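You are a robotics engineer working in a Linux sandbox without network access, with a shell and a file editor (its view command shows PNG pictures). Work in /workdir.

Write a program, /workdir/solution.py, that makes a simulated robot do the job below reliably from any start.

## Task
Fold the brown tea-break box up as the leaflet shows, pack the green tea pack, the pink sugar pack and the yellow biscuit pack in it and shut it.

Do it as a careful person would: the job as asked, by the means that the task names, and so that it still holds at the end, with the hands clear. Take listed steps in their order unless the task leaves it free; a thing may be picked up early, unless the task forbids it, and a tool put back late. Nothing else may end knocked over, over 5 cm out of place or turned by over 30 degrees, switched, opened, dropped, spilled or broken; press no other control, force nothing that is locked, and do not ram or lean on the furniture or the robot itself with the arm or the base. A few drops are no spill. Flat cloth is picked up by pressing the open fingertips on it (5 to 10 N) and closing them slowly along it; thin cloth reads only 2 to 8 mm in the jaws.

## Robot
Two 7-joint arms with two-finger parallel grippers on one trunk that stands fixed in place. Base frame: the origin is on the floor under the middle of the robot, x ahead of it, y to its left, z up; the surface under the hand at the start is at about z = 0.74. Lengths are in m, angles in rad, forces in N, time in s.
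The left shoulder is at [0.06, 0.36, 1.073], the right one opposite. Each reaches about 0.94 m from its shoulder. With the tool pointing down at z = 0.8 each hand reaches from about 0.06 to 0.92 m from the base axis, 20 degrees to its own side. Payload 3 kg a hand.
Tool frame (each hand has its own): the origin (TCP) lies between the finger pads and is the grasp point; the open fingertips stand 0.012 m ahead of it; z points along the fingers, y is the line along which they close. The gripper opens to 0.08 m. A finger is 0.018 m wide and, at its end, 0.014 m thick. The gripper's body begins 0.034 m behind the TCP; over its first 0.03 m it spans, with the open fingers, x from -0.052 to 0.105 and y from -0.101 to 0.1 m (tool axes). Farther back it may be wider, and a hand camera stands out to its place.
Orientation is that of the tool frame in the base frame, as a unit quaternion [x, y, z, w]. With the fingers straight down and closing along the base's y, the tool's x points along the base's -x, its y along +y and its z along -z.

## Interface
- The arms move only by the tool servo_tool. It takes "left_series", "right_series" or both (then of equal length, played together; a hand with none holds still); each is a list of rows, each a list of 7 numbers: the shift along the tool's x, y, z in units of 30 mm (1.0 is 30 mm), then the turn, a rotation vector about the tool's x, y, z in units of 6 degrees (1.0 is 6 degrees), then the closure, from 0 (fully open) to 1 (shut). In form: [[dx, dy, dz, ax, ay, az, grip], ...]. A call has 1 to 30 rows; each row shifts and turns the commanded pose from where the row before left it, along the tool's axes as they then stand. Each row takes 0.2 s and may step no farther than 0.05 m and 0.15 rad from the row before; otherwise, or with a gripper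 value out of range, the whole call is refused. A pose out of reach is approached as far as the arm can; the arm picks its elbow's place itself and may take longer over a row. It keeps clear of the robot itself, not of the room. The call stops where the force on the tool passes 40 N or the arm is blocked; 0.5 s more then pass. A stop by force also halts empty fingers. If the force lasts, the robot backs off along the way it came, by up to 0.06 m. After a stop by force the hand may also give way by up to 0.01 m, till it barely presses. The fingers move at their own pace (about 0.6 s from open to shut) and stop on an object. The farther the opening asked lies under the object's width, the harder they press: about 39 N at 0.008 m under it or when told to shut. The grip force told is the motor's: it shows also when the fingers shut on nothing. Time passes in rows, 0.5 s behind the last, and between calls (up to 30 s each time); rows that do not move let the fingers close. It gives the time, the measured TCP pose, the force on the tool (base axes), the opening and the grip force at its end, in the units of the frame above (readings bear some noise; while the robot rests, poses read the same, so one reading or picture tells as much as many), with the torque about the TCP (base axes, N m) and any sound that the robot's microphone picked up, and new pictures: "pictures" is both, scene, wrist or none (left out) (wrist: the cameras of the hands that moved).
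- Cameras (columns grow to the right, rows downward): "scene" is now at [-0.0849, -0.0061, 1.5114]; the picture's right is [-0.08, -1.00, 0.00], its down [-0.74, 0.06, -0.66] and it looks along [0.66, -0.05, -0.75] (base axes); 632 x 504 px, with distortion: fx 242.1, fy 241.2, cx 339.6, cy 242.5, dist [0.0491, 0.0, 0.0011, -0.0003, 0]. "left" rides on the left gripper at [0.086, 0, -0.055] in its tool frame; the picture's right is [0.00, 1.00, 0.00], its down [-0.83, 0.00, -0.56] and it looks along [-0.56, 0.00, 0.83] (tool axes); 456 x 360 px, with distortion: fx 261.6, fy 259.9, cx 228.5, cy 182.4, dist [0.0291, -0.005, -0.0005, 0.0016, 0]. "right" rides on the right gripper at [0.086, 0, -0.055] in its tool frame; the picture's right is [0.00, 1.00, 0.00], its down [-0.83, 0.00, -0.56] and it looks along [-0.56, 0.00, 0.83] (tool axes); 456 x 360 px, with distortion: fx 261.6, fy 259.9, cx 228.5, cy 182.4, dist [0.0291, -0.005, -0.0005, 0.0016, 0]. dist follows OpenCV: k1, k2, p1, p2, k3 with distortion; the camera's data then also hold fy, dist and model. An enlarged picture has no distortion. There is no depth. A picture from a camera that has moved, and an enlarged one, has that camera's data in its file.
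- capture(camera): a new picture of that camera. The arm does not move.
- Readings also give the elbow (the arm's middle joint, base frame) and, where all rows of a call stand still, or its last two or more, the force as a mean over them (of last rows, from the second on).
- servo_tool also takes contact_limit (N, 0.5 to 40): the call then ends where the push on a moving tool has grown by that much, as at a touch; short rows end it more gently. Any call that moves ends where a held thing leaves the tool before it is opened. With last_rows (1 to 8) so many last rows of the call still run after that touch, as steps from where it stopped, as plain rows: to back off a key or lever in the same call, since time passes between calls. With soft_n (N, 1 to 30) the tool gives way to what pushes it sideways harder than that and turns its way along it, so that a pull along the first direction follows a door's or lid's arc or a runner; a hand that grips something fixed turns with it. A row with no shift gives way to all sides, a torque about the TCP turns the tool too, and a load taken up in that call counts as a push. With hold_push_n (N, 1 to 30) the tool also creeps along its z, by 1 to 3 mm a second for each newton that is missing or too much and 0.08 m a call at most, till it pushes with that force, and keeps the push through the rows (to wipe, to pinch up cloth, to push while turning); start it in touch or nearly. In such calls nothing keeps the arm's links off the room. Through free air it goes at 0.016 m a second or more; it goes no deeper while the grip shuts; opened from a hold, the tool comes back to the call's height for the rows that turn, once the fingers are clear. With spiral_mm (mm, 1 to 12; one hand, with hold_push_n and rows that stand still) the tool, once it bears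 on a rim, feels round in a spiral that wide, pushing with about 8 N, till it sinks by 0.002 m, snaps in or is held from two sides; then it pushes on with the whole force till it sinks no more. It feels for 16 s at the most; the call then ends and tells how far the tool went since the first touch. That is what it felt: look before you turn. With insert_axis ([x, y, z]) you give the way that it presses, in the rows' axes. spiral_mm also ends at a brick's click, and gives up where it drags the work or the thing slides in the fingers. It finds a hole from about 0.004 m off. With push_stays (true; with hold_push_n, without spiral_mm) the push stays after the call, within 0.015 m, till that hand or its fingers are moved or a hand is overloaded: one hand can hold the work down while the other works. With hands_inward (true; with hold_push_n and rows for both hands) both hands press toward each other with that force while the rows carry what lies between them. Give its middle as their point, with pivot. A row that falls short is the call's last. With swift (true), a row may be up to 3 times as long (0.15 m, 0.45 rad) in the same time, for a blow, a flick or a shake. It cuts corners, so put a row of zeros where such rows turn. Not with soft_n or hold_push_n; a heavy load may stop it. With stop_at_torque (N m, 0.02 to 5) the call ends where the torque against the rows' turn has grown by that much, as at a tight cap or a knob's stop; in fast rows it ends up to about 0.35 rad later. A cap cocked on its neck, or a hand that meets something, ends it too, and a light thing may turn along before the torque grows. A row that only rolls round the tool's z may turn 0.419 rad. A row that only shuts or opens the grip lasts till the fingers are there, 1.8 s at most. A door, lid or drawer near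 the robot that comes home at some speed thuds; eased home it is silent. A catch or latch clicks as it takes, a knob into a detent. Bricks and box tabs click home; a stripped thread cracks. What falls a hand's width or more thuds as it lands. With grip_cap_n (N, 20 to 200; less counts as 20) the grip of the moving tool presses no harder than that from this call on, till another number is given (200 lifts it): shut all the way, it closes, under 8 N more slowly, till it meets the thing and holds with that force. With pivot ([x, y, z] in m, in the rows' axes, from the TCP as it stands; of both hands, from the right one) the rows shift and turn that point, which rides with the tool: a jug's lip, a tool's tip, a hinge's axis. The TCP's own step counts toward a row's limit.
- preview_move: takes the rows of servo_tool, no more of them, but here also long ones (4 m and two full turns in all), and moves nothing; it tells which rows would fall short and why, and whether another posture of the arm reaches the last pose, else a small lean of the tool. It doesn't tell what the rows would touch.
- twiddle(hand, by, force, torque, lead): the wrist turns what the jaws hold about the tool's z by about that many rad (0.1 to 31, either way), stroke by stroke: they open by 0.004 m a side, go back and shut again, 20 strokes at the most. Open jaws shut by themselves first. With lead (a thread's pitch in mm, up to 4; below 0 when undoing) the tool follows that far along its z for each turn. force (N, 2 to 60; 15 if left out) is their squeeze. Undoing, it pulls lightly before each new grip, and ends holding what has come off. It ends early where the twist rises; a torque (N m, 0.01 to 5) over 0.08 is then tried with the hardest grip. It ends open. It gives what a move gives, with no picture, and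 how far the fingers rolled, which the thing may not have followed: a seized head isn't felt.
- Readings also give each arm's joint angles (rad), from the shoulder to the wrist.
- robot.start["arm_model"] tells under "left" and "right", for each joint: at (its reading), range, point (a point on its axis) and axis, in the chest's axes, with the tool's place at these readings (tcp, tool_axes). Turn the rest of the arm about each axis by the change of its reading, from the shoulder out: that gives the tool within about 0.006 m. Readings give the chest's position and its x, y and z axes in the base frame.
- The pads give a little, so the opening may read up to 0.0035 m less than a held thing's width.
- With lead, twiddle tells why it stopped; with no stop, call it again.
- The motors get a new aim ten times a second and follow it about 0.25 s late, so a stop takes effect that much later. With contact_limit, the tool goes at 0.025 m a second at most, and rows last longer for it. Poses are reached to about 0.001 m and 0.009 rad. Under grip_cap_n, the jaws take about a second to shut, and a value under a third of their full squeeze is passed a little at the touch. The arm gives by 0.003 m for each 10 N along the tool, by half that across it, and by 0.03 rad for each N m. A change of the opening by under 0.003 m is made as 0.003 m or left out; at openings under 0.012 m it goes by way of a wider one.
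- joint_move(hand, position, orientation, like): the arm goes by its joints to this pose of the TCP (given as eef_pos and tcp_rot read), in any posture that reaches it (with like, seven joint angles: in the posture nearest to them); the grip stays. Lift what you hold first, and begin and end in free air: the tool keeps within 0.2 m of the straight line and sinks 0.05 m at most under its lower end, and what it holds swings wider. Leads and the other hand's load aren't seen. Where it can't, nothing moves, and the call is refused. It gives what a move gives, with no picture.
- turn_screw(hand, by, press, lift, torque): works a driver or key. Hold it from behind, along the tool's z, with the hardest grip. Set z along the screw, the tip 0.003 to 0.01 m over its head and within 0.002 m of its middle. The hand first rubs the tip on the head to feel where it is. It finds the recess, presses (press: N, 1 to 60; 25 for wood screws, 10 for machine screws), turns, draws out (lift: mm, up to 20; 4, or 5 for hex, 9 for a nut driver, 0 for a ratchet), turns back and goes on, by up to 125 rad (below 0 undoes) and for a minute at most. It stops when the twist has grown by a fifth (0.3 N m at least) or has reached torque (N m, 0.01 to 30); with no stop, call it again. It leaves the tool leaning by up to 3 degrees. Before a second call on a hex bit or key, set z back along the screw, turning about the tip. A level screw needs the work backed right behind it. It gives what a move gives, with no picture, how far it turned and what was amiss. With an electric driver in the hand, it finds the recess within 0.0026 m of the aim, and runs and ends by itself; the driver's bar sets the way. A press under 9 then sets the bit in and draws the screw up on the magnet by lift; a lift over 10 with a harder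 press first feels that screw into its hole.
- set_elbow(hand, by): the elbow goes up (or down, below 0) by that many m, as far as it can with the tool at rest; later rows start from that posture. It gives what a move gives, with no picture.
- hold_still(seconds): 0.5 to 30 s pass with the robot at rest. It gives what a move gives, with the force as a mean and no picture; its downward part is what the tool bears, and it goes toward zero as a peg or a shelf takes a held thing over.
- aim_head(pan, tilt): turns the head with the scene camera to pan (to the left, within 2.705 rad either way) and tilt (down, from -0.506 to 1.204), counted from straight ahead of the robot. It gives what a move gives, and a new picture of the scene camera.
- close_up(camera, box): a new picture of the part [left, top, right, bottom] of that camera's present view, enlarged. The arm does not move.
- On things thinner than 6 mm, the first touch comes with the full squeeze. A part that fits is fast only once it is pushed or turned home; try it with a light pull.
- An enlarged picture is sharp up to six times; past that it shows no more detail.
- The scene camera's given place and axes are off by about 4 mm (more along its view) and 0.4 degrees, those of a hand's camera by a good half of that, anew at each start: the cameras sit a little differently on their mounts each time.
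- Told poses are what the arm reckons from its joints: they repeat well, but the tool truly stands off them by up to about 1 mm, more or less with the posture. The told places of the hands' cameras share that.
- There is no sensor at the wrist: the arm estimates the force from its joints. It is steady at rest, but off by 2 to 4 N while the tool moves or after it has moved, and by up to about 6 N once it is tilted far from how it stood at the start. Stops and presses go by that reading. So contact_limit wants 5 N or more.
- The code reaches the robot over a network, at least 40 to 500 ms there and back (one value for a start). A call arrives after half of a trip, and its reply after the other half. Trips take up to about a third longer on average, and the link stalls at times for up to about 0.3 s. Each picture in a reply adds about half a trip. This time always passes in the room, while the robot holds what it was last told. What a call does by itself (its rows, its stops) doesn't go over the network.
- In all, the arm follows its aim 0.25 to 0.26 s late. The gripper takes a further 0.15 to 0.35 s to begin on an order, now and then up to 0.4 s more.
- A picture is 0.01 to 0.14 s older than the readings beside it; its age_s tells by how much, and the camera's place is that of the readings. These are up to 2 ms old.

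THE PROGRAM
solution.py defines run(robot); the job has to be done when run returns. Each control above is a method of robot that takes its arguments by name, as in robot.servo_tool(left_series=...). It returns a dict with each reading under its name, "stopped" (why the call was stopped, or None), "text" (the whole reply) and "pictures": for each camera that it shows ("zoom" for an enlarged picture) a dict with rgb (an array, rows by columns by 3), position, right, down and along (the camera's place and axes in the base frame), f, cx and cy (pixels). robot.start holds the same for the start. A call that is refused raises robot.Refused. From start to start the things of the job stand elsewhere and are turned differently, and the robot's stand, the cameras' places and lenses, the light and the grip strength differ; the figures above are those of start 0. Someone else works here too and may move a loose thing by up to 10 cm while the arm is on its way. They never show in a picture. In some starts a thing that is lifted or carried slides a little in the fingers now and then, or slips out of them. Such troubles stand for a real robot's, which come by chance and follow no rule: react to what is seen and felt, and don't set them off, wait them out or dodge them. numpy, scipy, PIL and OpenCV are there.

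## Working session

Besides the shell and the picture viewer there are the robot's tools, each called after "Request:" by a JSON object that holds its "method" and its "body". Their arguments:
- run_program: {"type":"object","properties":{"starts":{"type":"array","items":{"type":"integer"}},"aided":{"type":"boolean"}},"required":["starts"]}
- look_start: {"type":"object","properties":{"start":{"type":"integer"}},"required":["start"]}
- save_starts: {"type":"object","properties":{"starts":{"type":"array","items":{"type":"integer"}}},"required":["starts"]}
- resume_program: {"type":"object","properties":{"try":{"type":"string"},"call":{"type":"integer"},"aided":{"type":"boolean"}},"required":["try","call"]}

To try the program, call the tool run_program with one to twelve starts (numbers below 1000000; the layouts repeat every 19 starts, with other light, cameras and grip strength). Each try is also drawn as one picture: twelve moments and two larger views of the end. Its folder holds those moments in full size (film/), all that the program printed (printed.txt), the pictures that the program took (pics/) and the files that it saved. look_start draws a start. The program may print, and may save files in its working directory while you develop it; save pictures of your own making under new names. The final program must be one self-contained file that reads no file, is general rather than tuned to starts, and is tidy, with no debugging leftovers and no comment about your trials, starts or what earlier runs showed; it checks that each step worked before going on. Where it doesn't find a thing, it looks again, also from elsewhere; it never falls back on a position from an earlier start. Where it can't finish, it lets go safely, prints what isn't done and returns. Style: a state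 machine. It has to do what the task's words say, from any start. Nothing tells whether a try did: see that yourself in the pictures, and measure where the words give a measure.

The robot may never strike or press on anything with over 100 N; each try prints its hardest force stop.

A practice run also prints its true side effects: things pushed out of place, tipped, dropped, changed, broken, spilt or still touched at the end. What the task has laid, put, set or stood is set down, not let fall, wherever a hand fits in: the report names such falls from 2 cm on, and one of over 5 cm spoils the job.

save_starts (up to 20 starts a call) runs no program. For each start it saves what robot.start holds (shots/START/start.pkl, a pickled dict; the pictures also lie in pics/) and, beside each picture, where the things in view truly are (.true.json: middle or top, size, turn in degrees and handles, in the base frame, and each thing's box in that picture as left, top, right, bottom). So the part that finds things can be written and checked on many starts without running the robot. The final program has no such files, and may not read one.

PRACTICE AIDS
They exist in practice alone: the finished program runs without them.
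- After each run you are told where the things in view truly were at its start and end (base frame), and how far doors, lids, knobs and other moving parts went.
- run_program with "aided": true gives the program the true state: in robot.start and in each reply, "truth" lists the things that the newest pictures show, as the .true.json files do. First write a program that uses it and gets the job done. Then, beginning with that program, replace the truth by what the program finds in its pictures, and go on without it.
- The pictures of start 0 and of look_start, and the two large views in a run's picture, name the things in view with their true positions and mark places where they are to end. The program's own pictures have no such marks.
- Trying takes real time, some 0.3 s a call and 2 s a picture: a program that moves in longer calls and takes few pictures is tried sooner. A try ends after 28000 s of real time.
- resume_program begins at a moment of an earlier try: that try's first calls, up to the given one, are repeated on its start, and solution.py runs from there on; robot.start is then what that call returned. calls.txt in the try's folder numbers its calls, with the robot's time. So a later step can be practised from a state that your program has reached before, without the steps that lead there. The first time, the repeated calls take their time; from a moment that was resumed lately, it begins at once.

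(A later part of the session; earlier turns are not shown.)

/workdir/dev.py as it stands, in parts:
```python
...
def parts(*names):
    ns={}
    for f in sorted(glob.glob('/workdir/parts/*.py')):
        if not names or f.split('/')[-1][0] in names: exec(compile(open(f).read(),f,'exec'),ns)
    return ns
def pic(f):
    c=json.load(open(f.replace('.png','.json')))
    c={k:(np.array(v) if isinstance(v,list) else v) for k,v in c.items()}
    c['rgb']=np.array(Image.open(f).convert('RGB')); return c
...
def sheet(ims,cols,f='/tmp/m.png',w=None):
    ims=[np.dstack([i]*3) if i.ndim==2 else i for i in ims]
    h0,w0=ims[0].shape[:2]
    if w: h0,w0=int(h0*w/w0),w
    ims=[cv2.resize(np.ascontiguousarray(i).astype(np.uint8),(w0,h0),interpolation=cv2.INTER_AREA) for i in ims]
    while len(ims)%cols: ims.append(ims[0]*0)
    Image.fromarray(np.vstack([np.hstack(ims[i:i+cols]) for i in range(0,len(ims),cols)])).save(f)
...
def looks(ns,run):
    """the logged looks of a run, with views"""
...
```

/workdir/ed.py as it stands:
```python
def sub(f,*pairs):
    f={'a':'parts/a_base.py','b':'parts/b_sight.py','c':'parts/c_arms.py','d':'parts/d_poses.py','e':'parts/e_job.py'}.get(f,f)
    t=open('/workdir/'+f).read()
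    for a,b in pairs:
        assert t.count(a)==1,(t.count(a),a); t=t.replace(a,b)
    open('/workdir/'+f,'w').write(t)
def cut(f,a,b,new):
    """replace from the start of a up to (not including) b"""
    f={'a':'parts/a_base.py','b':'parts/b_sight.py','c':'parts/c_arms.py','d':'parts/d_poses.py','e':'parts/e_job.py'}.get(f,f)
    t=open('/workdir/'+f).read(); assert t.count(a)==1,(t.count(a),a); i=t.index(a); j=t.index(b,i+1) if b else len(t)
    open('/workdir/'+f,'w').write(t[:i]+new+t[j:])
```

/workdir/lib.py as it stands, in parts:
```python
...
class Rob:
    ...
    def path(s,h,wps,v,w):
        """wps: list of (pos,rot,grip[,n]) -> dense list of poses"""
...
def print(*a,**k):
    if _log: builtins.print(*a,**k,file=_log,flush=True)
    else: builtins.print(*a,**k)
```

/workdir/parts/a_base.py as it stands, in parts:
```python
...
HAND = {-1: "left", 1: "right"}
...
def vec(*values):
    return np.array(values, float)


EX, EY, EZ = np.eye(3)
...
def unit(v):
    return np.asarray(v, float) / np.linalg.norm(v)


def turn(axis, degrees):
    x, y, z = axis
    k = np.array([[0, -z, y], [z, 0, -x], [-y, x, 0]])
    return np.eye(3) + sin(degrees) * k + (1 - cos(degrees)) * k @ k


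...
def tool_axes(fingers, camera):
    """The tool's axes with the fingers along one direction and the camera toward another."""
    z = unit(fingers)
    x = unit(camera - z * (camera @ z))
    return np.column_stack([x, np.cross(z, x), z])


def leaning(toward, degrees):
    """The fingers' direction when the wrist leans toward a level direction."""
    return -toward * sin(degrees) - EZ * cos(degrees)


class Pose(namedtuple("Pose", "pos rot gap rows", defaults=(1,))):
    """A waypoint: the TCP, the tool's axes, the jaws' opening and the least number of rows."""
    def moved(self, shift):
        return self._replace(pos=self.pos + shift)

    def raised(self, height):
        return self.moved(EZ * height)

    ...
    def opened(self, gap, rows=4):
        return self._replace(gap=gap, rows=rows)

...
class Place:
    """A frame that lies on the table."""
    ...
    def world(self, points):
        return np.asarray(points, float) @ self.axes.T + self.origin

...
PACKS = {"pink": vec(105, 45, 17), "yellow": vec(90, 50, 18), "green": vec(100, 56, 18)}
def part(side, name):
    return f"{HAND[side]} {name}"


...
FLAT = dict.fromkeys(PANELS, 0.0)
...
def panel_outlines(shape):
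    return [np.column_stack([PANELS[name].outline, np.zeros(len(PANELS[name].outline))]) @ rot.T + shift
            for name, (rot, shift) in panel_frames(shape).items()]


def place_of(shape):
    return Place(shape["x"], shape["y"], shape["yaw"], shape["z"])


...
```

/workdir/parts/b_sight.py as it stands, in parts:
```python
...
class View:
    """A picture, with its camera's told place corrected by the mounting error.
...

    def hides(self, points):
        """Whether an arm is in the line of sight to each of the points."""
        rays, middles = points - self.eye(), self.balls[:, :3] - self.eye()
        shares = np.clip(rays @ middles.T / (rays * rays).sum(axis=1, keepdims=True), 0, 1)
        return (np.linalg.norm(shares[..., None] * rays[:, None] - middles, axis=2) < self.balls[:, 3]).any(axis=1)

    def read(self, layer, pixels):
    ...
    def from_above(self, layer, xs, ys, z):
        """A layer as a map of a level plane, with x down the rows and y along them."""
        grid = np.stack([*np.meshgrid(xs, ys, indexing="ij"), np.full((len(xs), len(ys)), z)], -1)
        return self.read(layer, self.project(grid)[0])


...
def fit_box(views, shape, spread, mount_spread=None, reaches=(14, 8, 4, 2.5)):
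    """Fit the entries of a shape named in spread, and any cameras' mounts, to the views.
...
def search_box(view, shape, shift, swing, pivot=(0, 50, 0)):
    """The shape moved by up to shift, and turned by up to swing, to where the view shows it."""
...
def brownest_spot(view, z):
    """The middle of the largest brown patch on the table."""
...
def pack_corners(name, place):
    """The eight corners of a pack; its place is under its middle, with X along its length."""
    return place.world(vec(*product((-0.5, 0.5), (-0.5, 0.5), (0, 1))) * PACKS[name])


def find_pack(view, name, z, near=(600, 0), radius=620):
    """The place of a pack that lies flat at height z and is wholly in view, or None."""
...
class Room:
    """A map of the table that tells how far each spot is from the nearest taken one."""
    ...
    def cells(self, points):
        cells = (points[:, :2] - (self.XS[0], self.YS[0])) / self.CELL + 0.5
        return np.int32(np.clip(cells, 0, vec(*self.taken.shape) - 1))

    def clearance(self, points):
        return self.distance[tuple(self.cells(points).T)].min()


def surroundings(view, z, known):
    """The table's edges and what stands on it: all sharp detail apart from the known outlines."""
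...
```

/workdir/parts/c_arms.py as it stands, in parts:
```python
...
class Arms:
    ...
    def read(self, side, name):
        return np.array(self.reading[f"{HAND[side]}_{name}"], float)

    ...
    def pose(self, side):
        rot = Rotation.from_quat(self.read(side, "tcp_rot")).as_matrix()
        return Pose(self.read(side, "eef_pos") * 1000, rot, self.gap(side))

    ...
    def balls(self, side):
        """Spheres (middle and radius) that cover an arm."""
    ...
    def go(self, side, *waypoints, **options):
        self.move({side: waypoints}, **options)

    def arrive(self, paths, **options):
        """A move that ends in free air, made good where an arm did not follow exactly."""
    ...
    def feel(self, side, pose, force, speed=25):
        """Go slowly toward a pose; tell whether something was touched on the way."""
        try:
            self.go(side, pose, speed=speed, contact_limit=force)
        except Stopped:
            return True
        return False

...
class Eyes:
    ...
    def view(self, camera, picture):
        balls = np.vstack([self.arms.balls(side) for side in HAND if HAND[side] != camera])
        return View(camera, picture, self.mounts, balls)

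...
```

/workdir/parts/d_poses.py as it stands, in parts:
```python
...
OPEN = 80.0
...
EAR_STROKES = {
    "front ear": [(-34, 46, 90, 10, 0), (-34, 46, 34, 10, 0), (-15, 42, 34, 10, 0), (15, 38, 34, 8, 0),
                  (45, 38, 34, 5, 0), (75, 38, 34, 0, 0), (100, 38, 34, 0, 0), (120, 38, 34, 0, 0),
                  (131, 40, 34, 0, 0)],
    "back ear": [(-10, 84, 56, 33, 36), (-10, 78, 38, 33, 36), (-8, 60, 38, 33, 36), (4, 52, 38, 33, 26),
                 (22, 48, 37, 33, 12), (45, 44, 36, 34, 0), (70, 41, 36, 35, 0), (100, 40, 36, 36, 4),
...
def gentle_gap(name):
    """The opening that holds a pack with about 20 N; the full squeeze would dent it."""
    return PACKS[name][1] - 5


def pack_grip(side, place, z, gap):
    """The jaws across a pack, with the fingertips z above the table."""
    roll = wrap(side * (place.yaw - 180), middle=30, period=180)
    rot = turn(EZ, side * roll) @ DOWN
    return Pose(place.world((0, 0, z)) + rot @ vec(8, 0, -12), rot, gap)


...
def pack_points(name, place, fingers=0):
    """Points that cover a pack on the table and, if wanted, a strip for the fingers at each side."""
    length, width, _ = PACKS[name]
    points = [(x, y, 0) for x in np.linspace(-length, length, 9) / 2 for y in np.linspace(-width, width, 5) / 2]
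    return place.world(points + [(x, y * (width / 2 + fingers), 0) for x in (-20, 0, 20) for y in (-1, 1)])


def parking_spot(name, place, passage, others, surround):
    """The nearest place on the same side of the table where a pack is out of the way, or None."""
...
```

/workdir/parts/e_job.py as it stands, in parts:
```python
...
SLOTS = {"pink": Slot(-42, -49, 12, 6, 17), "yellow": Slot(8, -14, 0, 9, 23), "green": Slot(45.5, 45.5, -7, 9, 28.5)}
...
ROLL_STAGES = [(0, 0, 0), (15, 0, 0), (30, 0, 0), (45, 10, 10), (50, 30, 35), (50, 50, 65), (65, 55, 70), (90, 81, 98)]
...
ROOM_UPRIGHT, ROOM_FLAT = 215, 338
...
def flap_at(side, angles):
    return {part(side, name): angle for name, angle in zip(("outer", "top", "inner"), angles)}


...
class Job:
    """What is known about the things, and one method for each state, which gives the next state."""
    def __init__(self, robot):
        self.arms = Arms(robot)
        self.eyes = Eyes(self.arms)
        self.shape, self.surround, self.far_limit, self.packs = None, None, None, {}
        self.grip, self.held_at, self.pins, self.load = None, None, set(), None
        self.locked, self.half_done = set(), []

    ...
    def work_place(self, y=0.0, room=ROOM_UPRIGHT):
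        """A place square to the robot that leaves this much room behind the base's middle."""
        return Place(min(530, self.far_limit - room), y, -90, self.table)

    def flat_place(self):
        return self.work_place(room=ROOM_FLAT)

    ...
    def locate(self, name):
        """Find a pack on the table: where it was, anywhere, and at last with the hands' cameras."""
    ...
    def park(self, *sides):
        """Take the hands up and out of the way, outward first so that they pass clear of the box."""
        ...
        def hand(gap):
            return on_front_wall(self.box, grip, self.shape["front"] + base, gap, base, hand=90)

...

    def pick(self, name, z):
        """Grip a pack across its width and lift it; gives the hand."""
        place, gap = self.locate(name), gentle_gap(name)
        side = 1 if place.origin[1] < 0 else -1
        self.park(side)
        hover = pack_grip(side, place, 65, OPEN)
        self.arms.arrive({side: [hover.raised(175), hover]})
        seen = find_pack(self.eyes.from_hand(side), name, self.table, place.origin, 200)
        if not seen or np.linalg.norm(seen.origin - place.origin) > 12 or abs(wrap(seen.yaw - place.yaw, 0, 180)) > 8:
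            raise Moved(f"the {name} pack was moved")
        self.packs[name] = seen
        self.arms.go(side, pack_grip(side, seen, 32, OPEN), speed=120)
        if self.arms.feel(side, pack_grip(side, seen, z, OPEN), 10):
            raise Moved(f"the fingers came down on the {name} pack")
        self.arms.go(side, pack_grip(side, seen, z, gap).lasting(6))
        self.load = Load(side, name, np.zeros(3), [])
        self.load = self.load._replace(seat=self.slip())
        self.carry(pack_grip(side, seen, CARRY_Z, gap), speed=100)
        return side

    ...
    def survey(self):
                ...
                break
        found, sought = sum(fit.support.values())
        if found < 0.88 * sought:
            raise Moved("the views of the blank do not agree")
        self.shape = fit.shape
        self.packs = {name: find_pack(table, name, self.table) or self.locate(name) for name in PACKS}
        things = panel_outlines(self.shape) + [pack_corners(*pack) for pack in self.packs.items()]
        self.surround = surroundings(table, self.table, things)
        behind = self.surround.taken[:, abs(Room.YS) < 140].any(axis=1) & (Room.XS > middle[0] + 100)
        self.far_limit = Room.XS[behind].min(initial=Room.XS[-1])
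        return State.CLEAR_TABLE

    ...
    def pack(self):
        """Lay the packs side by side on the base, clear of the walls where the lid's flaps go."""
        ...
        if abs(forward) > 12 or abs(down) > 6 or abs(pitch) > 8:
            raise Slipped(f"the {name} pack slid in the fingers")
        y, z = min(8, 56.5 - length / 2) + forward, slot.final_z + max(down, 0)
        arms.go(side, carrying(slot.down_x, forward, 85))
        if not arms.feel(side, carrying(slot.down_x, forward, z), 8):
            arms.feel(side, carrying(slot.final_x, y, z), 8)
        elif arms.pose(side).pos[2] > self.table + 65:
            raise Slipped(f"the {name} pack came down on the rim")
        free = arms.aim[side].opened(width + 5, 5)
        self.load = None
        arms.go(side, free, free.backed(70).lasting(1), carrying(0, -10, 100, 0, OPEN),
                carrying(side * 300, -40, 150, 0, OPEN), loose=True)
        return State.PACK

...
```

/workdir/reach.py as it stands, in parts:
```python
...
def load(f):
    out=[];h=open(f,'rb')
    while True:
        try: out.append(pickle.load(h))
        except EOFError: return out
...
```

View /tmp/w.png

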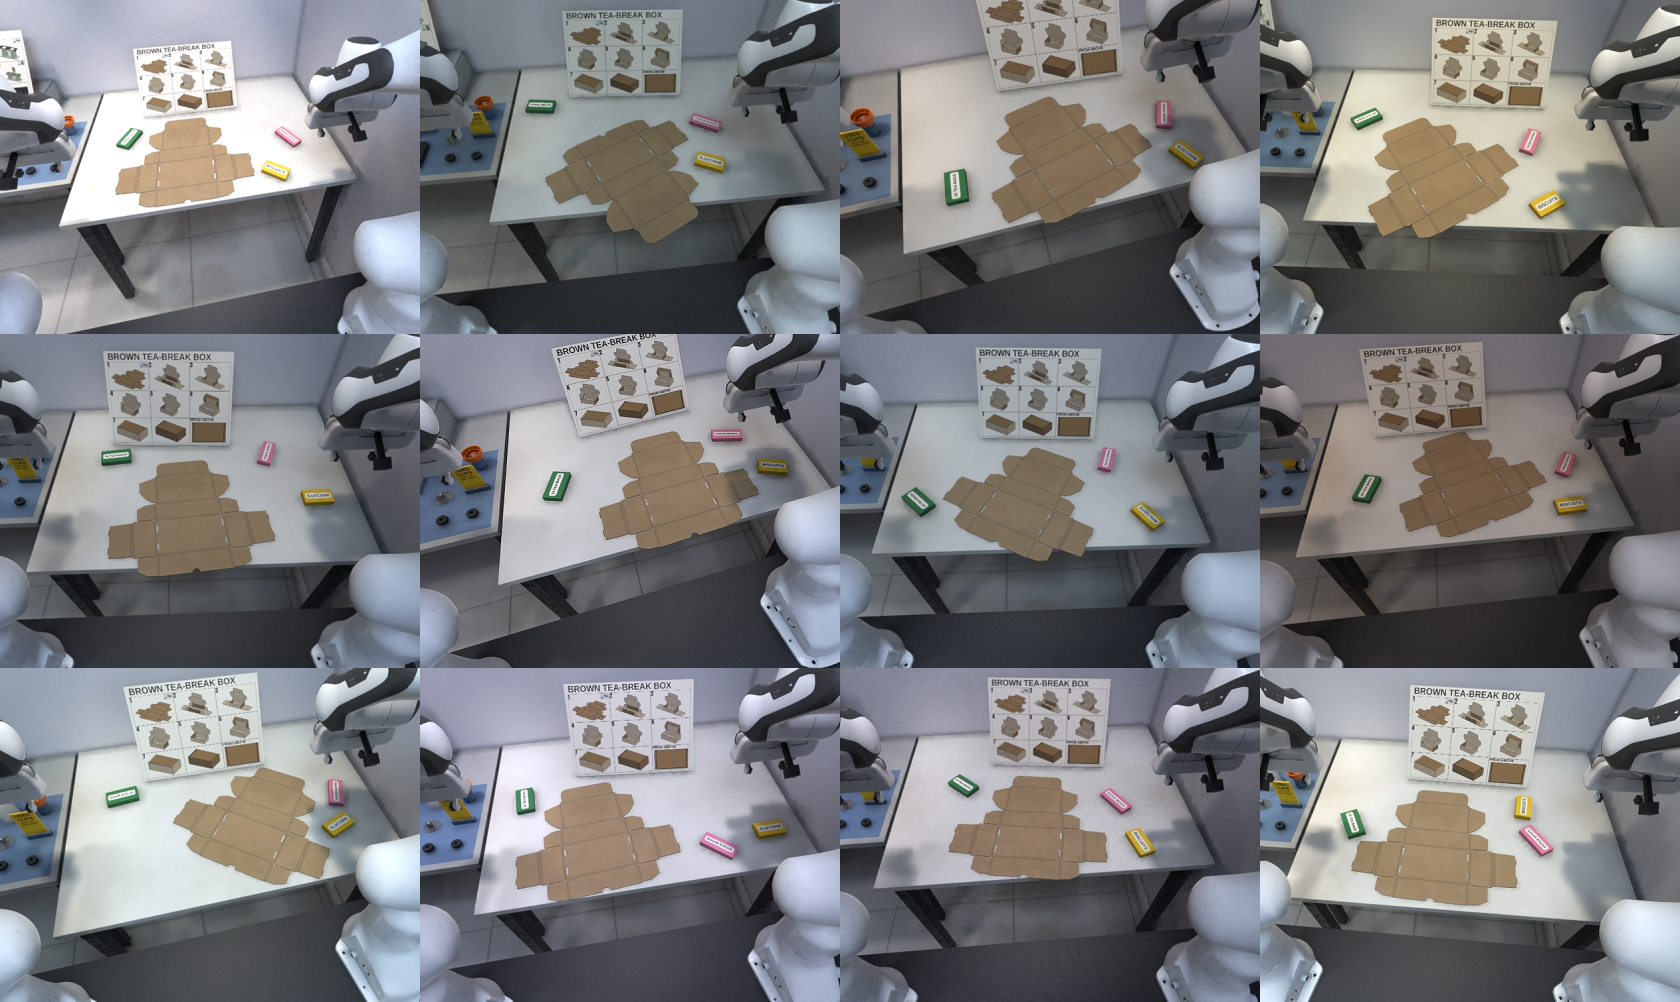

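```bash
cd /workdir && cat ed.py && python3 - <<'E'
import sys; sys.path.insert(0,'/workdir')
from ed import sub
sub('b',('''    return Room(taken=sharp & (sizes[patches, cv2.CC_STAT_AREA] > 120))
''','''    return Room(taken=sharp & (sizes[patches, cv2.CC_STAT_AREA] > 120))


def beyond_reach(view, z, surround, near):
    """Where the gripper's body must not be: past the table's sides, and at what stands behind x = near."""
    light = cv2.GaussianBlur(view.from_above(view.light, np.arange(420, 720, 4), Room.YS, z), (0, 0), 1)
    step = np.ma.median(np.ma.masked_invalid(np.gradient(light, axis=1)), axis=0).filled(0)
    right, left = Room.YS[np.argmax(step * (Room.YS < -400))], Room.YS[np.argmin(step * (Room.YS > 270))]
    inside = np.minimum(Room.YS - right, left - Room.YS)
    behind = np.maximum.accumulate(surround.taken * np.outer(Room.XS > near, inside > 25), axis=0)
    behind = np.pad(behind, ((8, 0), (0, 0)))[:-8]  # the leaflet leans back from its foot
    return behind | (inside < -20)
'''))
sub('d',('''def drag_places(''','''def elbow_room(pose, tall, low):
    """How far the gripper's body is from what is tall, and its fingertips from what is low."""
    tips = vec(*product((-9, 9), (pose.gap / 2, pose.gap / 2 + 14), (12,)))
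    tips = np.vstack([tips, tips * (1, -1, 1)])
    return min(room.clearance(pose.pos + points @ pose.rot.T) for room, points in ((tall, GRIPPER), (low, tips)))


def raking_stroke(side, name, place, tall, low, surround):
    """A pose behind a pack and a shift from there that brings it where it can be gripped, or None."""
    points = pack_points(name, place)
    for short, distance, roll in product((0, 12, 24, 36), range(30, 151, 20), (0, 90, -90, 45, -45)):
        way = turn(EZ, side * roll) @ -EX
        along, across = ((points - place.origin) @ vec(way, np.cross(EZ, way)).T).T
        rot = tool_axes(leaning(way, 22), way)
        behind = place.origin + way * (along[abs(across) < 36].min() - 9 + short)
        start = Pose(behind + 8 * EZ - rot @ vec(9, 0, 12), rot, 24)
        shares = np.linspace(0, distance, 8)[2:]
        if (elbow_room(start, tall, low) > 0
                and elbow_room(pack_grip(side, place, 0, OPEN).moved(way * distance), tall, low) > 20
                and low.clearance(np.vstack([points + way * share for share in shares])) > 3
                and surround.clearance(points + way * distance) > 10):
            return start, way * (distance + 5)
    return None


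def drag_places('''),
('''# A grip on the front wall: the hand''','''# The outline of the gripper's body, counterweight and camera, in the tool's axes.
GRIPPER = vec(*product((-20, 20), np.linspace(-101, 101, 21), (-34,)), *product((-52,), (-25, 0, 25), (-48,)),
              *product(range(30, 111, 10), (-13, 13), (-55,)))

# A grip on the front wall: the hand'''))
E
cat > /tmp/trig.py <<'E'
import sys,glob,os; sys.path.insert(0,'/workdir')
from dev import *
ns=parts('a','b','c','d','e'); globals().update(ns)
runs=sorted(glob.glob('/workdir/runs/098_*')+glob.glob('/workdir/runs/099_*')+glob.glob('/workdir/runs/103_*'),key=lambda d:(int(d.split('start')[1])%19,d))
def setup(d):
    z=sorted(glob.glob(d+'/pics/*_zoom.png'))
    v=View('scene',pic(z[2]),{'scene':np.zeros(6)},np.zeros((1,4)))
    x,y=brownest_spot(v,740)
    shape=search_box(v,dict(FLAT,x=x-50,y=y,z=740,yaw=-90),70,180); shape=fit_box([v],shape,dict(x=20,y=20,yaw=8)).shape
    packs={n:find_pack(v,n,740) for n in PACKS}
    things=panel_outlines(shape)+[pack_corners(*p) for p in packs.items()]
    sur=surroundings(v,740,things); middle=place_of(shape).world((0,60,0))
    behind=sur.taken[:,abs(Room.YS)<140].any(axis=1)&(Room.XS>middle[0]+100)
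    far=Room.XS[behind].min(initial=Room.XS[-1])
    return shape,{n:(*p.origin[:2],p.yaw) for n,p in packs.items()},sur.taken,far,beyond_reach(v,740,sur,middle[0]+100)
if __name__=='__main__':
    from multiprocessing import Pool
    with Pool(8) as p: R=p.map(setup,runs)
    pickle.dump(dict(zip([int(d.split('start')[1]) for d in runs],R)),open('/tmp/setups.pkl','wb'))
E
nproc; time python3 /tmp/trig.py
```

```text
def sub(f,*pairs):
    f={'a':'parts/a_base.py','b':'parts/b_sight.py','c':'parts/c_arms.py','d':'parts/d_poses.py','e':'parts/e_job.py'}.get(f,f)
    t=open('/workdir/'+f).read()
    for a,b in pairs:
        assert t.count(a)==1,(t.count(a),a); t=t.replace(a,b)
    open('/workdir/'+f,'w').write(t)
def cut(f,a,b,new):
    """replace from the start of a up to (not including) b"""
    f={'a':'parts/a_base.py','b':'parts/b_sight.py','c':'parts/c_arms.py','d':'parts/d_poses.py','e':'parts/e_job.py'}.get(f,f)
    t=open('/workdir/'+f).read(); assert t.count(a)==1,(t.count(a),a); i=t.index(a); j=t.index(b,i+1) if b else len(t)
    open('/workdir/'+f,'w').write(t[:i]+new+t[j:])
2
real	0m12.333s
user	0m20.758s
sys	0m2.863s
```

```bash
cd /workdir && cat > /tmp/trig2.py <<'E'
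import sys,glob,os,time; sys.path.insert(0,'/workdir')
from dev import *
ns=parts('a','b','c','d','e'); globals().update(ns)
S=pickle.load(open('/tmp/setups.pkl','rb'))
def obstacles(name,shape,packs,off):
    panels=panel_outlines(shape)
    tall=Room([p for p in panels if p[:,2].max()>shape['z']+30],off)
    low=Room([pack_corners(*p) for p in packs.items() if p[0]!=name]+panels,tall.taken)
    tipl=Room([pack_corners(*p) for p in packs.items() if p[0]!=name],tall.taken)
    return tall,tipl,low
def sim(n):
    shape,packs,sur,far,off=S[n]; packs={k:Place(*v,740) for k,v in packs.items()}; sur=Room(taken=sur)
    job=Job.__new__(Job); job.shape=shape; job.far_limit=far
    places = drag_places(job.box, job.flat_place(), far - 15, shape)
    places += [job.work_place(y, room) for y in (-50, 50) for room in (ROOM_UPRIGHT, ROOM_FLAT)]
    outlines=[]
    for index, place in enumerate(places):
        upright = {"back": 90} if index >= len(places) - 4 else {}
        outlines += panel_outlines(dict(shape, x=place.origin[0], y=place.origin[1], yaw=place.yaw, **upright))
    outlines.append(job.work_place().world([(x, y, 0) for x in (-270, 270) for y in (-60, 0)]))
    passage=Room(outlines); picks=[]
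    for name,place in packs.items():
        if passage.clearance(pack_points(name,place))>8: continue
        others = Room([pack_corners(*pack) for pack in packs.items() if pack[0] != name])
        if spot:=parking_spot(name,place,passage,others,sur):
            picks.append(('c',name,shape,dict(packs))); packs[name]=spot
    w=job.work_place(); folded=dict(shape,x=w.origin[0],y=0,yaw=-90,front=90,back=89,**flap_at(1,ROLL_STAGES[-1]),**flap_at(-1,ROLL_STAGES[-1]),**{part(s,e):90 for s in HAND for e in EAR_STROKES})
    for name in SLOTS:
        picks.append(('p',name,folded,dict(packs))); del packs[name]
    return picks,sur,off
if __name__=='__main__':
  ims=[]; seen=set()
  for n in S:
    picks,sur,off=sim(n); out=[]
    im=np.dstack([np.uint8(off)*90]*3); im[sur.taken>0]=(0,90,200)
    for kind,name,shape,packs in picks:
        tall,tipl,low=obstacles(name,shape,packs,off); place=packs[name]; side=1 if place.origin[1]<0 else -1
        g=pack_grip(side,place,0,OPEN); r=elbow_room(g,tall,tipl); s=''
        if r<=2:
            t=time.time(); st=raking_stroke(side,name,place,tall,tipl,sur); s=f'!{None if not st else st[1][:2].round()} {time.time()-t:.1f}s'
        out.append(f'{kind}{name[0]}{r:.0f}{s}')
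        col={'pink':(255,120,200),'yellow':(255,255,0),'green':(0,255,0)}[name]
        for c in tall.cells(g.pos+GRIPPER@g.rot.T): cv2.circle(im,tuple(map(int,c[::-1])),1,col,-1)
        cv2.polylines(im,[cv2.convexHull(tall.cells(pack_corners(name,place))[:,::-1].copy())],True,col,1)
    im[(tall.taken>0)&(off==0)]=(200,130,60)
    print(n,n%19,*out)
    if n%19 not in seen:
        seen.add(n%19); im=np.ascontiguousarray(im[::-1,::-1]); cv2.putText(im,str(n%19),(5,40),0,1.2,(255,255,255),2); ims.append(im)
  sheet(ims,4,'/tmp/w.png',420)
E
python3 /tmp/trig2.py
```

```text
114 0 cy57 pp0!None 0.0s py0!None 0.0s pg0!None 0.0s
133 0 cy57 pp0!None 0.0s py0!None 0.0s pg0!None 0.0s
115 1 cp56 pp66 py0!None 0.1s pg0!None 0.0s
134 1 cp56 cy0!None 0.0s pp0!None 0.0s py0!None 0.0s pg0!None 0.0s
116 2 cy37 pp0!None 0.0s py0!None 0.0s pg0!None 0.0s
135 2 cy35 pp0!None 0.0s py0!None 0.0s pg0!None 0.0s
117 3 cg47 pp0!None 0.0s py0!None 0.0s pg0!None 0.0s
136 3 cg43 pp0!None 0.0s py0!None 0.0s pg0!None 0.0s
118 4 cg52 pp0!None 0.0s py0!None 0.0s pg0!None 0.0s
137 4 cg46 pp0!None 0.0s py0!None 0.0s pg0!None 0.0s
119 5 cp53 cy0!None 0.0s pp0!None 0.0s py0!None 0.0s pg0!None 0.0s
138 5 cp50 cy0!None 0.0s pp0!None 0.0s py0!None 0.0s pg0!None 0.0s
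120 6 pp38 py0!None 0.0s pg0!None 0.0s
139 6 pp38 py0!None 0.0s pg0!None 0.0s
121 7 cp28 cg0!None 0.0s pp0!None 0.0s py0!None 0.0s pg0!None 0.0s
140 7 cp28 cg0!None 0.0s pp0!None 0.0s py0!None 0.0s pg0!None 0.0s
122 8 cg73 pp0!None 0.0s py0!None 0.0s pg0!None 0.0s
141 8 cg71 pp0!None 0.0s py0!None 0.0s pg0!None 0.0s
123 9 cg27 pp0!None 0.0s py0!None 0.0s pg0!None 0.0s
142 9 cg27 pp0!None 0.0s py0!None 0.0s pg0!None 0.0s
124 10 pp53 py0!None 0.0s pg0!None 0.0s
143 10 pp52 py0!None 0.0s pg0!None 0.0s
125 11 cg70 pp0!None 0.0s py0!None 0.0s pg0!None 0.0s
144 11 cg69 pp0!None 0.0s py0!None 0.0s pg0!None 0.0s
126 12 pp40 py0!None 0.0s pg0!None 0.0s
145 12 pp38 py0!None 0.0s pg0!None 0.0s
127 13 pp25 py0!None 0.0s pg0!None 0.0s
146 13 pp27 py0!None 0.0s pg0!None 0.0s
128 14 cp76 pp0![-25.  25.] 0.0s py0!None 0.0s pg0!None 0.0s
147 14 cp73 pp0!None 0.0s py0!None 0.0s pg0!None 0.0s
129 15 cp91 pp35 py0!None 0.0s pg0!None 0.0s
148 15 cp90 pp38 py0!None 0.0s pg0!None 0.0s
130 16 cg88 pp0!None 0.0s py0!None 0.0s pg0!None 0.0s
131 17 cp38 cg0!None 0.0s pp0!None 0.0s py0!None 0.0s pg0!None 0.0s
150 17 cp35 cg0!None 0.0s pp0!None 0.0s py0!None 0.0s pg0!None 0.0s
132 18 pp42 py0!None 0.0s pg0!None 0.0s
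```

View /tmp/w.png

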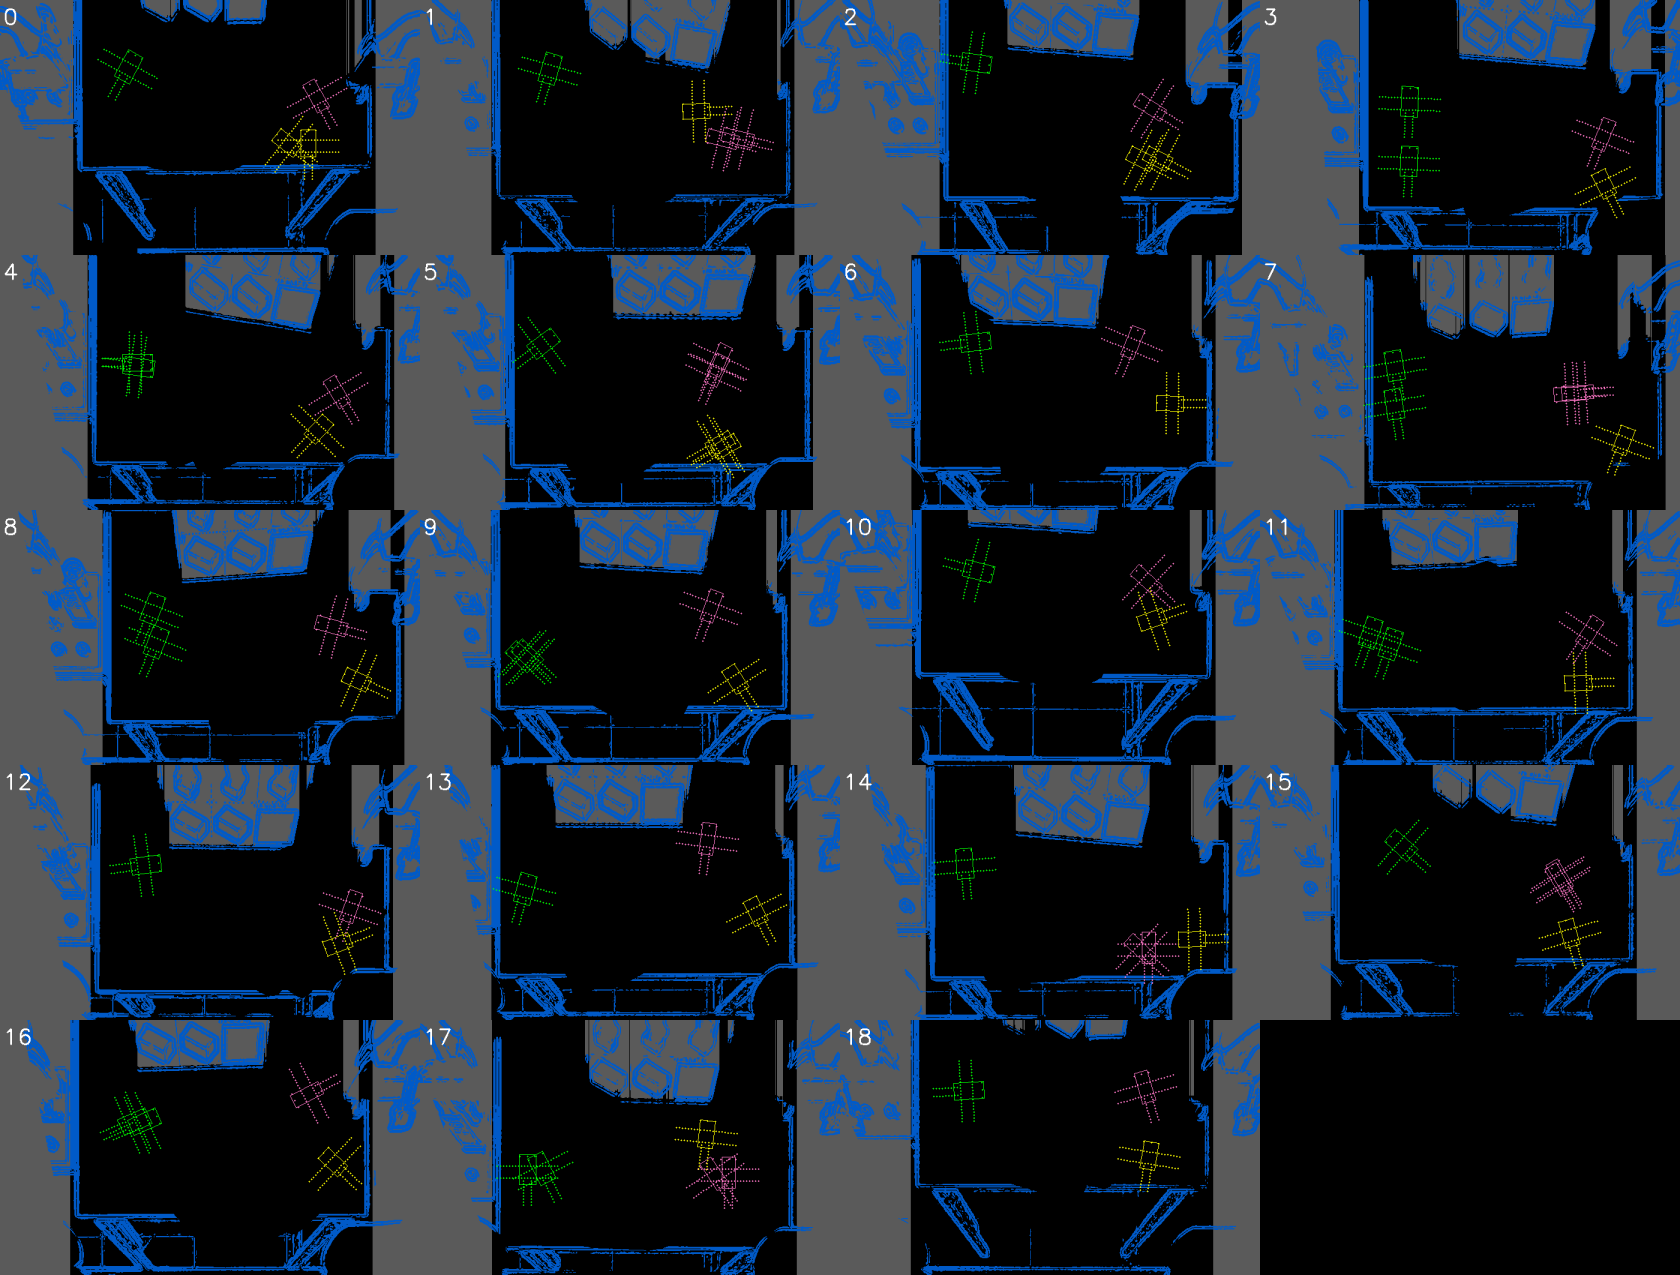

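```bash
cd /workdir && python3 - <<'E'
import sys; sys.path.insert(0,'/workdir')
from ed import sub
sub('b',('''np.uint8) if taken is None else np.uint8(taken)
''','''np.uint8) | np.uint8(taken)
'''),('''outlines=(), taken=None):''','''outlines=(), taken=0):'''),
('''    behind = np.maximum.accumulate(surround.taken * np.outer(Room.XS > near, inside > 25), axis=0)
    behind = np.pad(behind, ((8, 0), (0, 0)))[:-8]  # the leaflet leans back from its foot
''','''    behind = surround.taken * np.outer(Room.XS > near, inside > 25)
    rows, columns = np.nonzero(behind)
    behind[rows, columns] = ~view.hides(np.column_stack([Room.XS[rows], Room.YS[columns], 0 * rows + z]))
    behind = np.pad(np.maximum.accumulate(behind), ((8, 0), (0, 0)))[:-8]  # the leaflet leans back from its foot
'''))
E
python3 - <<'E'
import pickle,glob
L=pickle.load(open(glob.glob('/workdir/runs/102_start126/looks.pkl')[0],'rb'))
pickle.dump(L[0]['balls'][0],open('/tmp/balls.pkl','wb')); print(L[0]['where'],L[0]['balls'][0].shape)
E
sed -i "s#np.zeros((1,4)))#pickle.load(open('/tmp/balls.pkl','rb')))#" /tmp/trig.py; python3 /tmp/trig.py && python3 /tmp/trig2.py
```

```text
front_wall:1539>look:1090 (80, 4)
114 0 cy88 pp69 py103 pg80
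133 0 cy88 pp65 py103 pg82
115 1 cp56 pp69 py34 pg88
134 1 cp56 cy42 pp65 py27 pg88
116 2 cy89 pp51 py132 pg4
135 2 cy87 pp67 py134 pg4
117 3 cg63 pp92 py96 pg32
136 3 cg59 pp89 py94 pg32
118 4 cg52 pp36 py161 pg48
137 4 cg46 pp33 py157 pg46
119 5 cp126 cy175 pp90 py151 pg27
138 5 cp128 cy181 pp90 py164 pg25
120 6 pp38 py32 pg27
139 6 pp38 py34 pg0![-55.   0.] 0.0s
121 7 cp131 cg0![ -0. -35.] 0.0s pp119 py40 pg0![ -0. -35.] 0.0s
140 7 cp118 cg0![ -0. -35.] 0.0s pp124 py42 pg4
122 8 cg73 pp40 py46 pg13
141 8 cg71 pp98 py44 pg13
123 9 cg42 pp77 py82 pg25
142 9 cg44 pp76 py84 pg29
124 10 pp66 py94 pg57
143 10 pp52 py63 pg57
125 11 cg80 pp65 py74 pg17
144 11 cg84 pp63 py73 pg23
126 12 pp40 py67 pg41
145 12 pp38 py65 pg56
127 13 pp25 py36 pg8
146 13 pp27 py36 pg10
128 14 cp76 pp44 py15 pg29
147 14 cp73 pp44 py13 pg27
129 15 cp110 pp61 py117 pg47
148 15 cp106 pp75 py115 pg34
130 16 cg88 pp11 py36 pg57
131 17 cp70 cg69 pp74 py33 pg17
150 17 cp68 cg69 pp78 py34 pg19
132 18 pp118 py91 pg73
```

View /tmp/w.png

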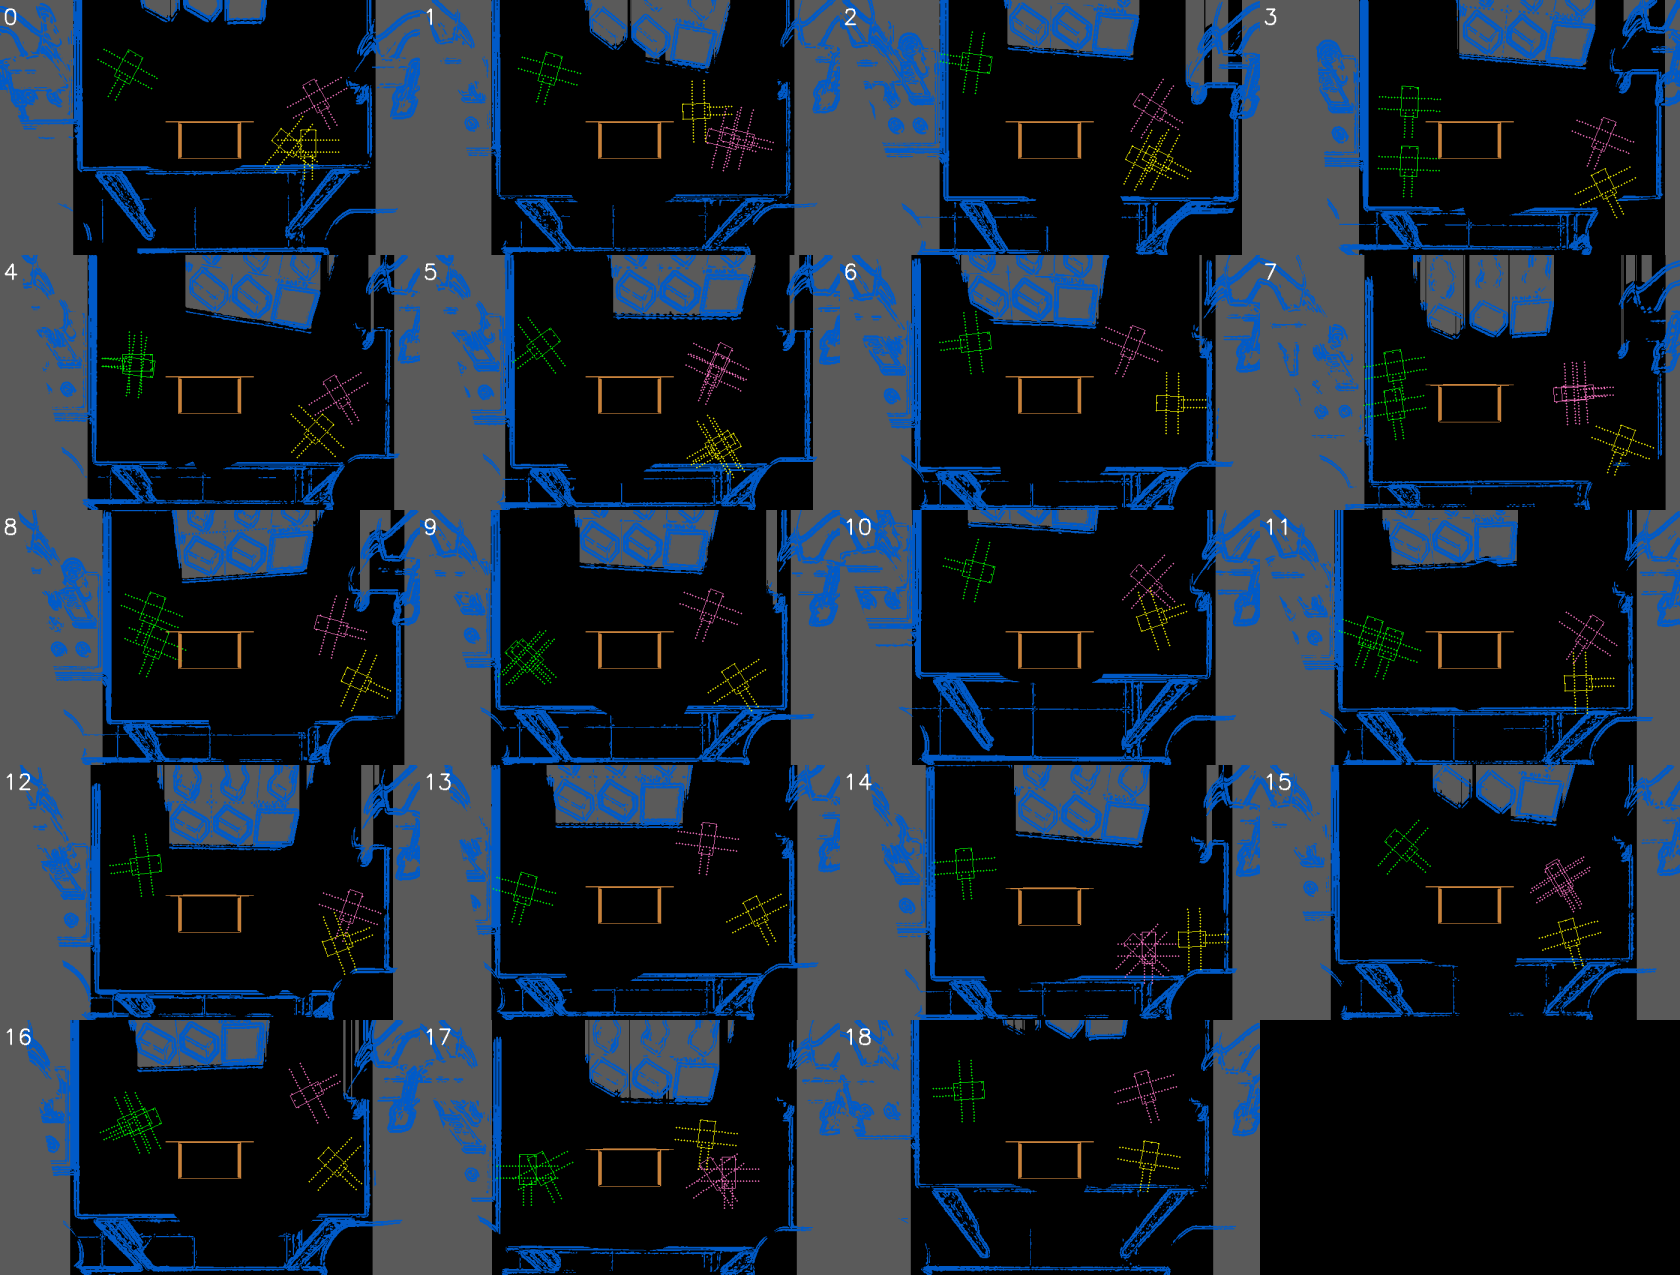

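```bash
cd /workdir && python3 - <<'E'
import sys; sys.path.insert(0,'/workdir')
from ed import sub,cut
sub('b',('''    def hides(self, points):
''','''    def hides(self, points, margin=0):
'''),('''        return (np.linalg.norm(shares[..., None] * rays[:, None] - middles, axis=2) < self.balls[:, 3]).any(axis=1)
''','''        distances = np.linalg.norm(shares[..., None] * rays[:, None] - middles, axis=2)
        return (distances < self.balls[:, 3] + margin).any(axis=1)
'''))
cut('b','def beyond_reach(',None,'''def barred_places(view, z, surround, near):
    """Where the gripper's body may not go: well past the table's sides, and to what stands behind x = near."""
    light = cv2.GaussianBlur(view.from_above(view.light, np.arange(420, 720, 4), Room.YS, z), (0, 0), 1)
    step = np.ma.median(np.ma.masked_invalid(np.gradient(light, axis=1)), axis=0).filled(0)
    right, left = Room.YS[np.argmax(step * (Room.YS < -400))], Room.YS[np.argmin(step * (Room.YS > 270))]
    behind = surround.taken * np.outer(Room.XS > near, (Room.YS > right + 25) & (Room.YS < left - 25))
    rows, columns = np.nonzero(behind)
    behind[rows, columns] = ~view.hides(np.column_stack([Room.XS[rows], Room.YS[columns], 0 * rows + z]), 25)
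    behind = np.pad(np.maximum.accumulate(behind), ((10, 0), (0, 0)))[:-10]  # the leaflet leans back from its foot
    return behind | (Room.YS < right - 25) | (Room.YS > left + 38)
''')
cut('d','def elbow_room(','def drag_places(','''def fits(pose, tall, low, margin=5):
    """Whether the gripper's body is clear of what is tall, and its fingertips of what is low."""
    tips = vec(*product((-9, 9), np.outer((-1, 1), pose.gap / 2 + vec(0, 14)).ravel(), (12,)))
    return all(room.clearance(pose.pos + points @ pose.rot.T) > margin
               for room, points in ((tall, GRIPPER), (low, tips)))


def raking_stroke(side, name, place, tall, low, floor):
    """For a pack that cannot be gripped where it is: a pose behind it, and a shift that frees it."""
    points, grip = pack_points(name, place), pack_grip(side, place, 0, OPEN)
    if fits(grip, tall, low):
        return None
    for short, distance, roll in product(range(0, 41, 4), range(30, 151, 20), (0, 90, -90, 45, -45)):
        way = turn(EZ, side * roll) @ -EX
        along, across = vec(way, np.cross(EZ, way)) @ (points - place.origin).T
        rot = tool_axes(leaning(way, 22), way)
        behind = place.origin + way * (along[abs(across) < 36].min() - 9 + short)
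        start = Pose(behind + 8 * EZ - rot @ vec(9, 0, 12), rot, 24)
        path = np.vstack([points + way * share for share in range(20, distance + 1, 10)])
        if fits(start, tall, low) and fits(grip.moved(way * distance), tall, low, 22) and floor.clearance(path) > 4:
            return start, way * (distance + 5)
    return None


''')
sub('e',('''        self.shape, self.surround, self.far_limit, self.packs = None, None, None, {}
''','''        self.shape, self.packs = None, {}
        self.surround, self.barred, self.far_limit = None, None, None
'''),
('''    def pick(self, name, z):
        """Grip a pack across its width and lift it; gives the hand."""
        place, gap = self.locate(name), gentle_gap(name)
        side = 1 if place.origin[1] < 0 else -1
        self.park(side)
        hover = pack_grip(side, place, 65, OPEN)
''','''    def draw_out(self, name):
        """Find a pack, and rake it into the open if it is hemmed in; gives the hand for it and its place."""
        arms, panels = self.arms, panel_outlines(self.shape)
        standing = [points for points in panels if points[:, 2].max() > self.table + 30]
        others = [pack_corners(*pack) for pack in self.packs.items() if pack[0] != name]
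        rooms = Room(standing, self.barred), Room(standing + others), Room(panels + others, self.surround.taken)
        for strokes_left in (3, 2, 1, 0):
            place = self.locate(name)
            side = 1 if place.origin[1] < 0 else -1
            self.park(side)
            if not (stroke := strokes_left and raking_stroke(side, name, place, *rooms)):
                return side, place
            start, shift = stroke
            arms.arrive({side: [start.moved(shift).raised(230), start.raised(230), start.raised(28)]})
            arms.feel(side, start, 8)
            arms.feel(side, arms.aim[side].moved(shift), 15)
            arms.go(side, arms.aim[side].moved(-8 * unit(shift)).raised(20), arms.aim[side].raised(230))
            self.park(side)

    def pick(self, name, z):
        """Grip a pack across its width and lift it; gives the hand."""
        side, place = self.draw_out(name)
        hover, gap = pack_grip(side, place, 65, OPEN), gentle_gap(name)
'''),
('''        behind = self.surround.taken[:, abs''','''        self.barred = barred_places(table, self.table, self.surround, middle[0] + 100)
        behind = self.surround.taken[:, abs'''),
('''        free = arms.aim[side].opened(width + 5, 5)
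        self.load = None
''','''        free = arms.aim[side].opened(width + 5, 5)
        self.load = None
        del self.packs[name]
'''))
E
sed -i "s/beyond_reach/barred_places/" /tmp/trig.py; python3 - <<'E'
import re
t=open('/tmp/trig2.py').read()
t=t.replace("def obstacles(name,shape,packs,off):","def obstacles(name,shape,packs,off,sur):")
i=t.index("    panels=panel_outlines(shape)"); j=t.index("def sim(n)")
t=t[:i]+'''    panels=panel_outlines(shape); standing=[p for p in panels if p[:,2].max()>shape['z']+30]
    others=[pack_corners(*p) for p in packs.items() if p[0]!=name]
    return Room(standing,off),Room(standing+others),Room(panels+others,sur.taken)
'''+t[j:]
t=t.replace("obstacles(name,shape,packs,off); place","obstacles(name,shape,packs,off,sur); place").replace("r=elbow_room(g,tall,tipl)","r=max([m for m in (-1,0,5,10,20,40) if fits(g,tall,tipl,m)])").replace("if r<=2:","if r<5:").replace("tall,tipl,sur); s=","tall,tipl,low); s=")
open('/tmp/trig2.py','w').write(t)
E
python3 /tmp/trig.py && python3 /tmp/trig2.py | tr '\n' ';'; cat build.py
```

```text
114 0 cy40 pp40 py40 pg40;133 0 cy40 pp40 py40 pg40;115 1 cp40 pp40 py20 pg40;134 1 cp40 cy40 pp40 py20 pg40;116 2 cy40 pp40 py40 pg20;135 2 cy40 pp40 py40 pg20;117 3 cg40 pp40 py40 pg20;136 3 cg40 pp40 py40 pg20;118 4 cg40 pp20 py40 pg40;137 4 cg40 pp20 py40 pg40;119 5 cp40 cy40 pp40 py40 pg40;138 5 cp40 cy40 pp40 py40 pg40;120 6 pp20 py20 pg20;139 6 pp20 py20 pg-1![-55.   0.] 0.0s;121 7 cp40 cg10 pp40 py40 pg10;140 7 cp40 cg10 pp40 py40 pg20;122 8 cg40 pp40 py40 pg10;141 8 cg40 pp40 py40 pg10;123 9 cg40 pp40 py40 pg40;142 9 cg40 pp40 py40 pg40;124 10 pp40 py40 pg40;143 10 pp40 py40 pg40;125 11 cg40 pp40 py40 pg20;144 11 cg40 pp40 py40 pg40;126 12 pp40 py40 pg40;145 12 pp40 py40 pg40;127 13 pp20 py40 pg20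;146 13 pp20 py40 pg20;128 14 cp40 pp40 py10 pg40;147 14 cp40 pp40 py10 pg40;129 15 cp40 pp40 py40 pg40;148 15 cp40 pp40 py40 pg20;130 16 cg40 pp40 py40 pg40;131 17 cp40 cg40 pp40 py20 pg20;150 17 cp40 cg40 pp40 py20 pg20;132 18 pp40 py40 pg40;#!/usr/bin/env python3
"""build.py [letters] [extra files...] -> solution.py"""
import sys, glob, os
letters=sys.argv[1] if len(sys.argv)>1 else 'abcdefgh'
src=''.join(open(f).read() for f in sorted(glob.glob('/workdir/parts/*.py')) if os.path.basename(f)[0] in letters)
for f in sys.argv[2:]: src+='\n\n'+open(f).read()
compile(src,'solution.py','exec')
open('/workdir/solution.py','w').write(src); print(len(src.split('\n')),'lines')
```

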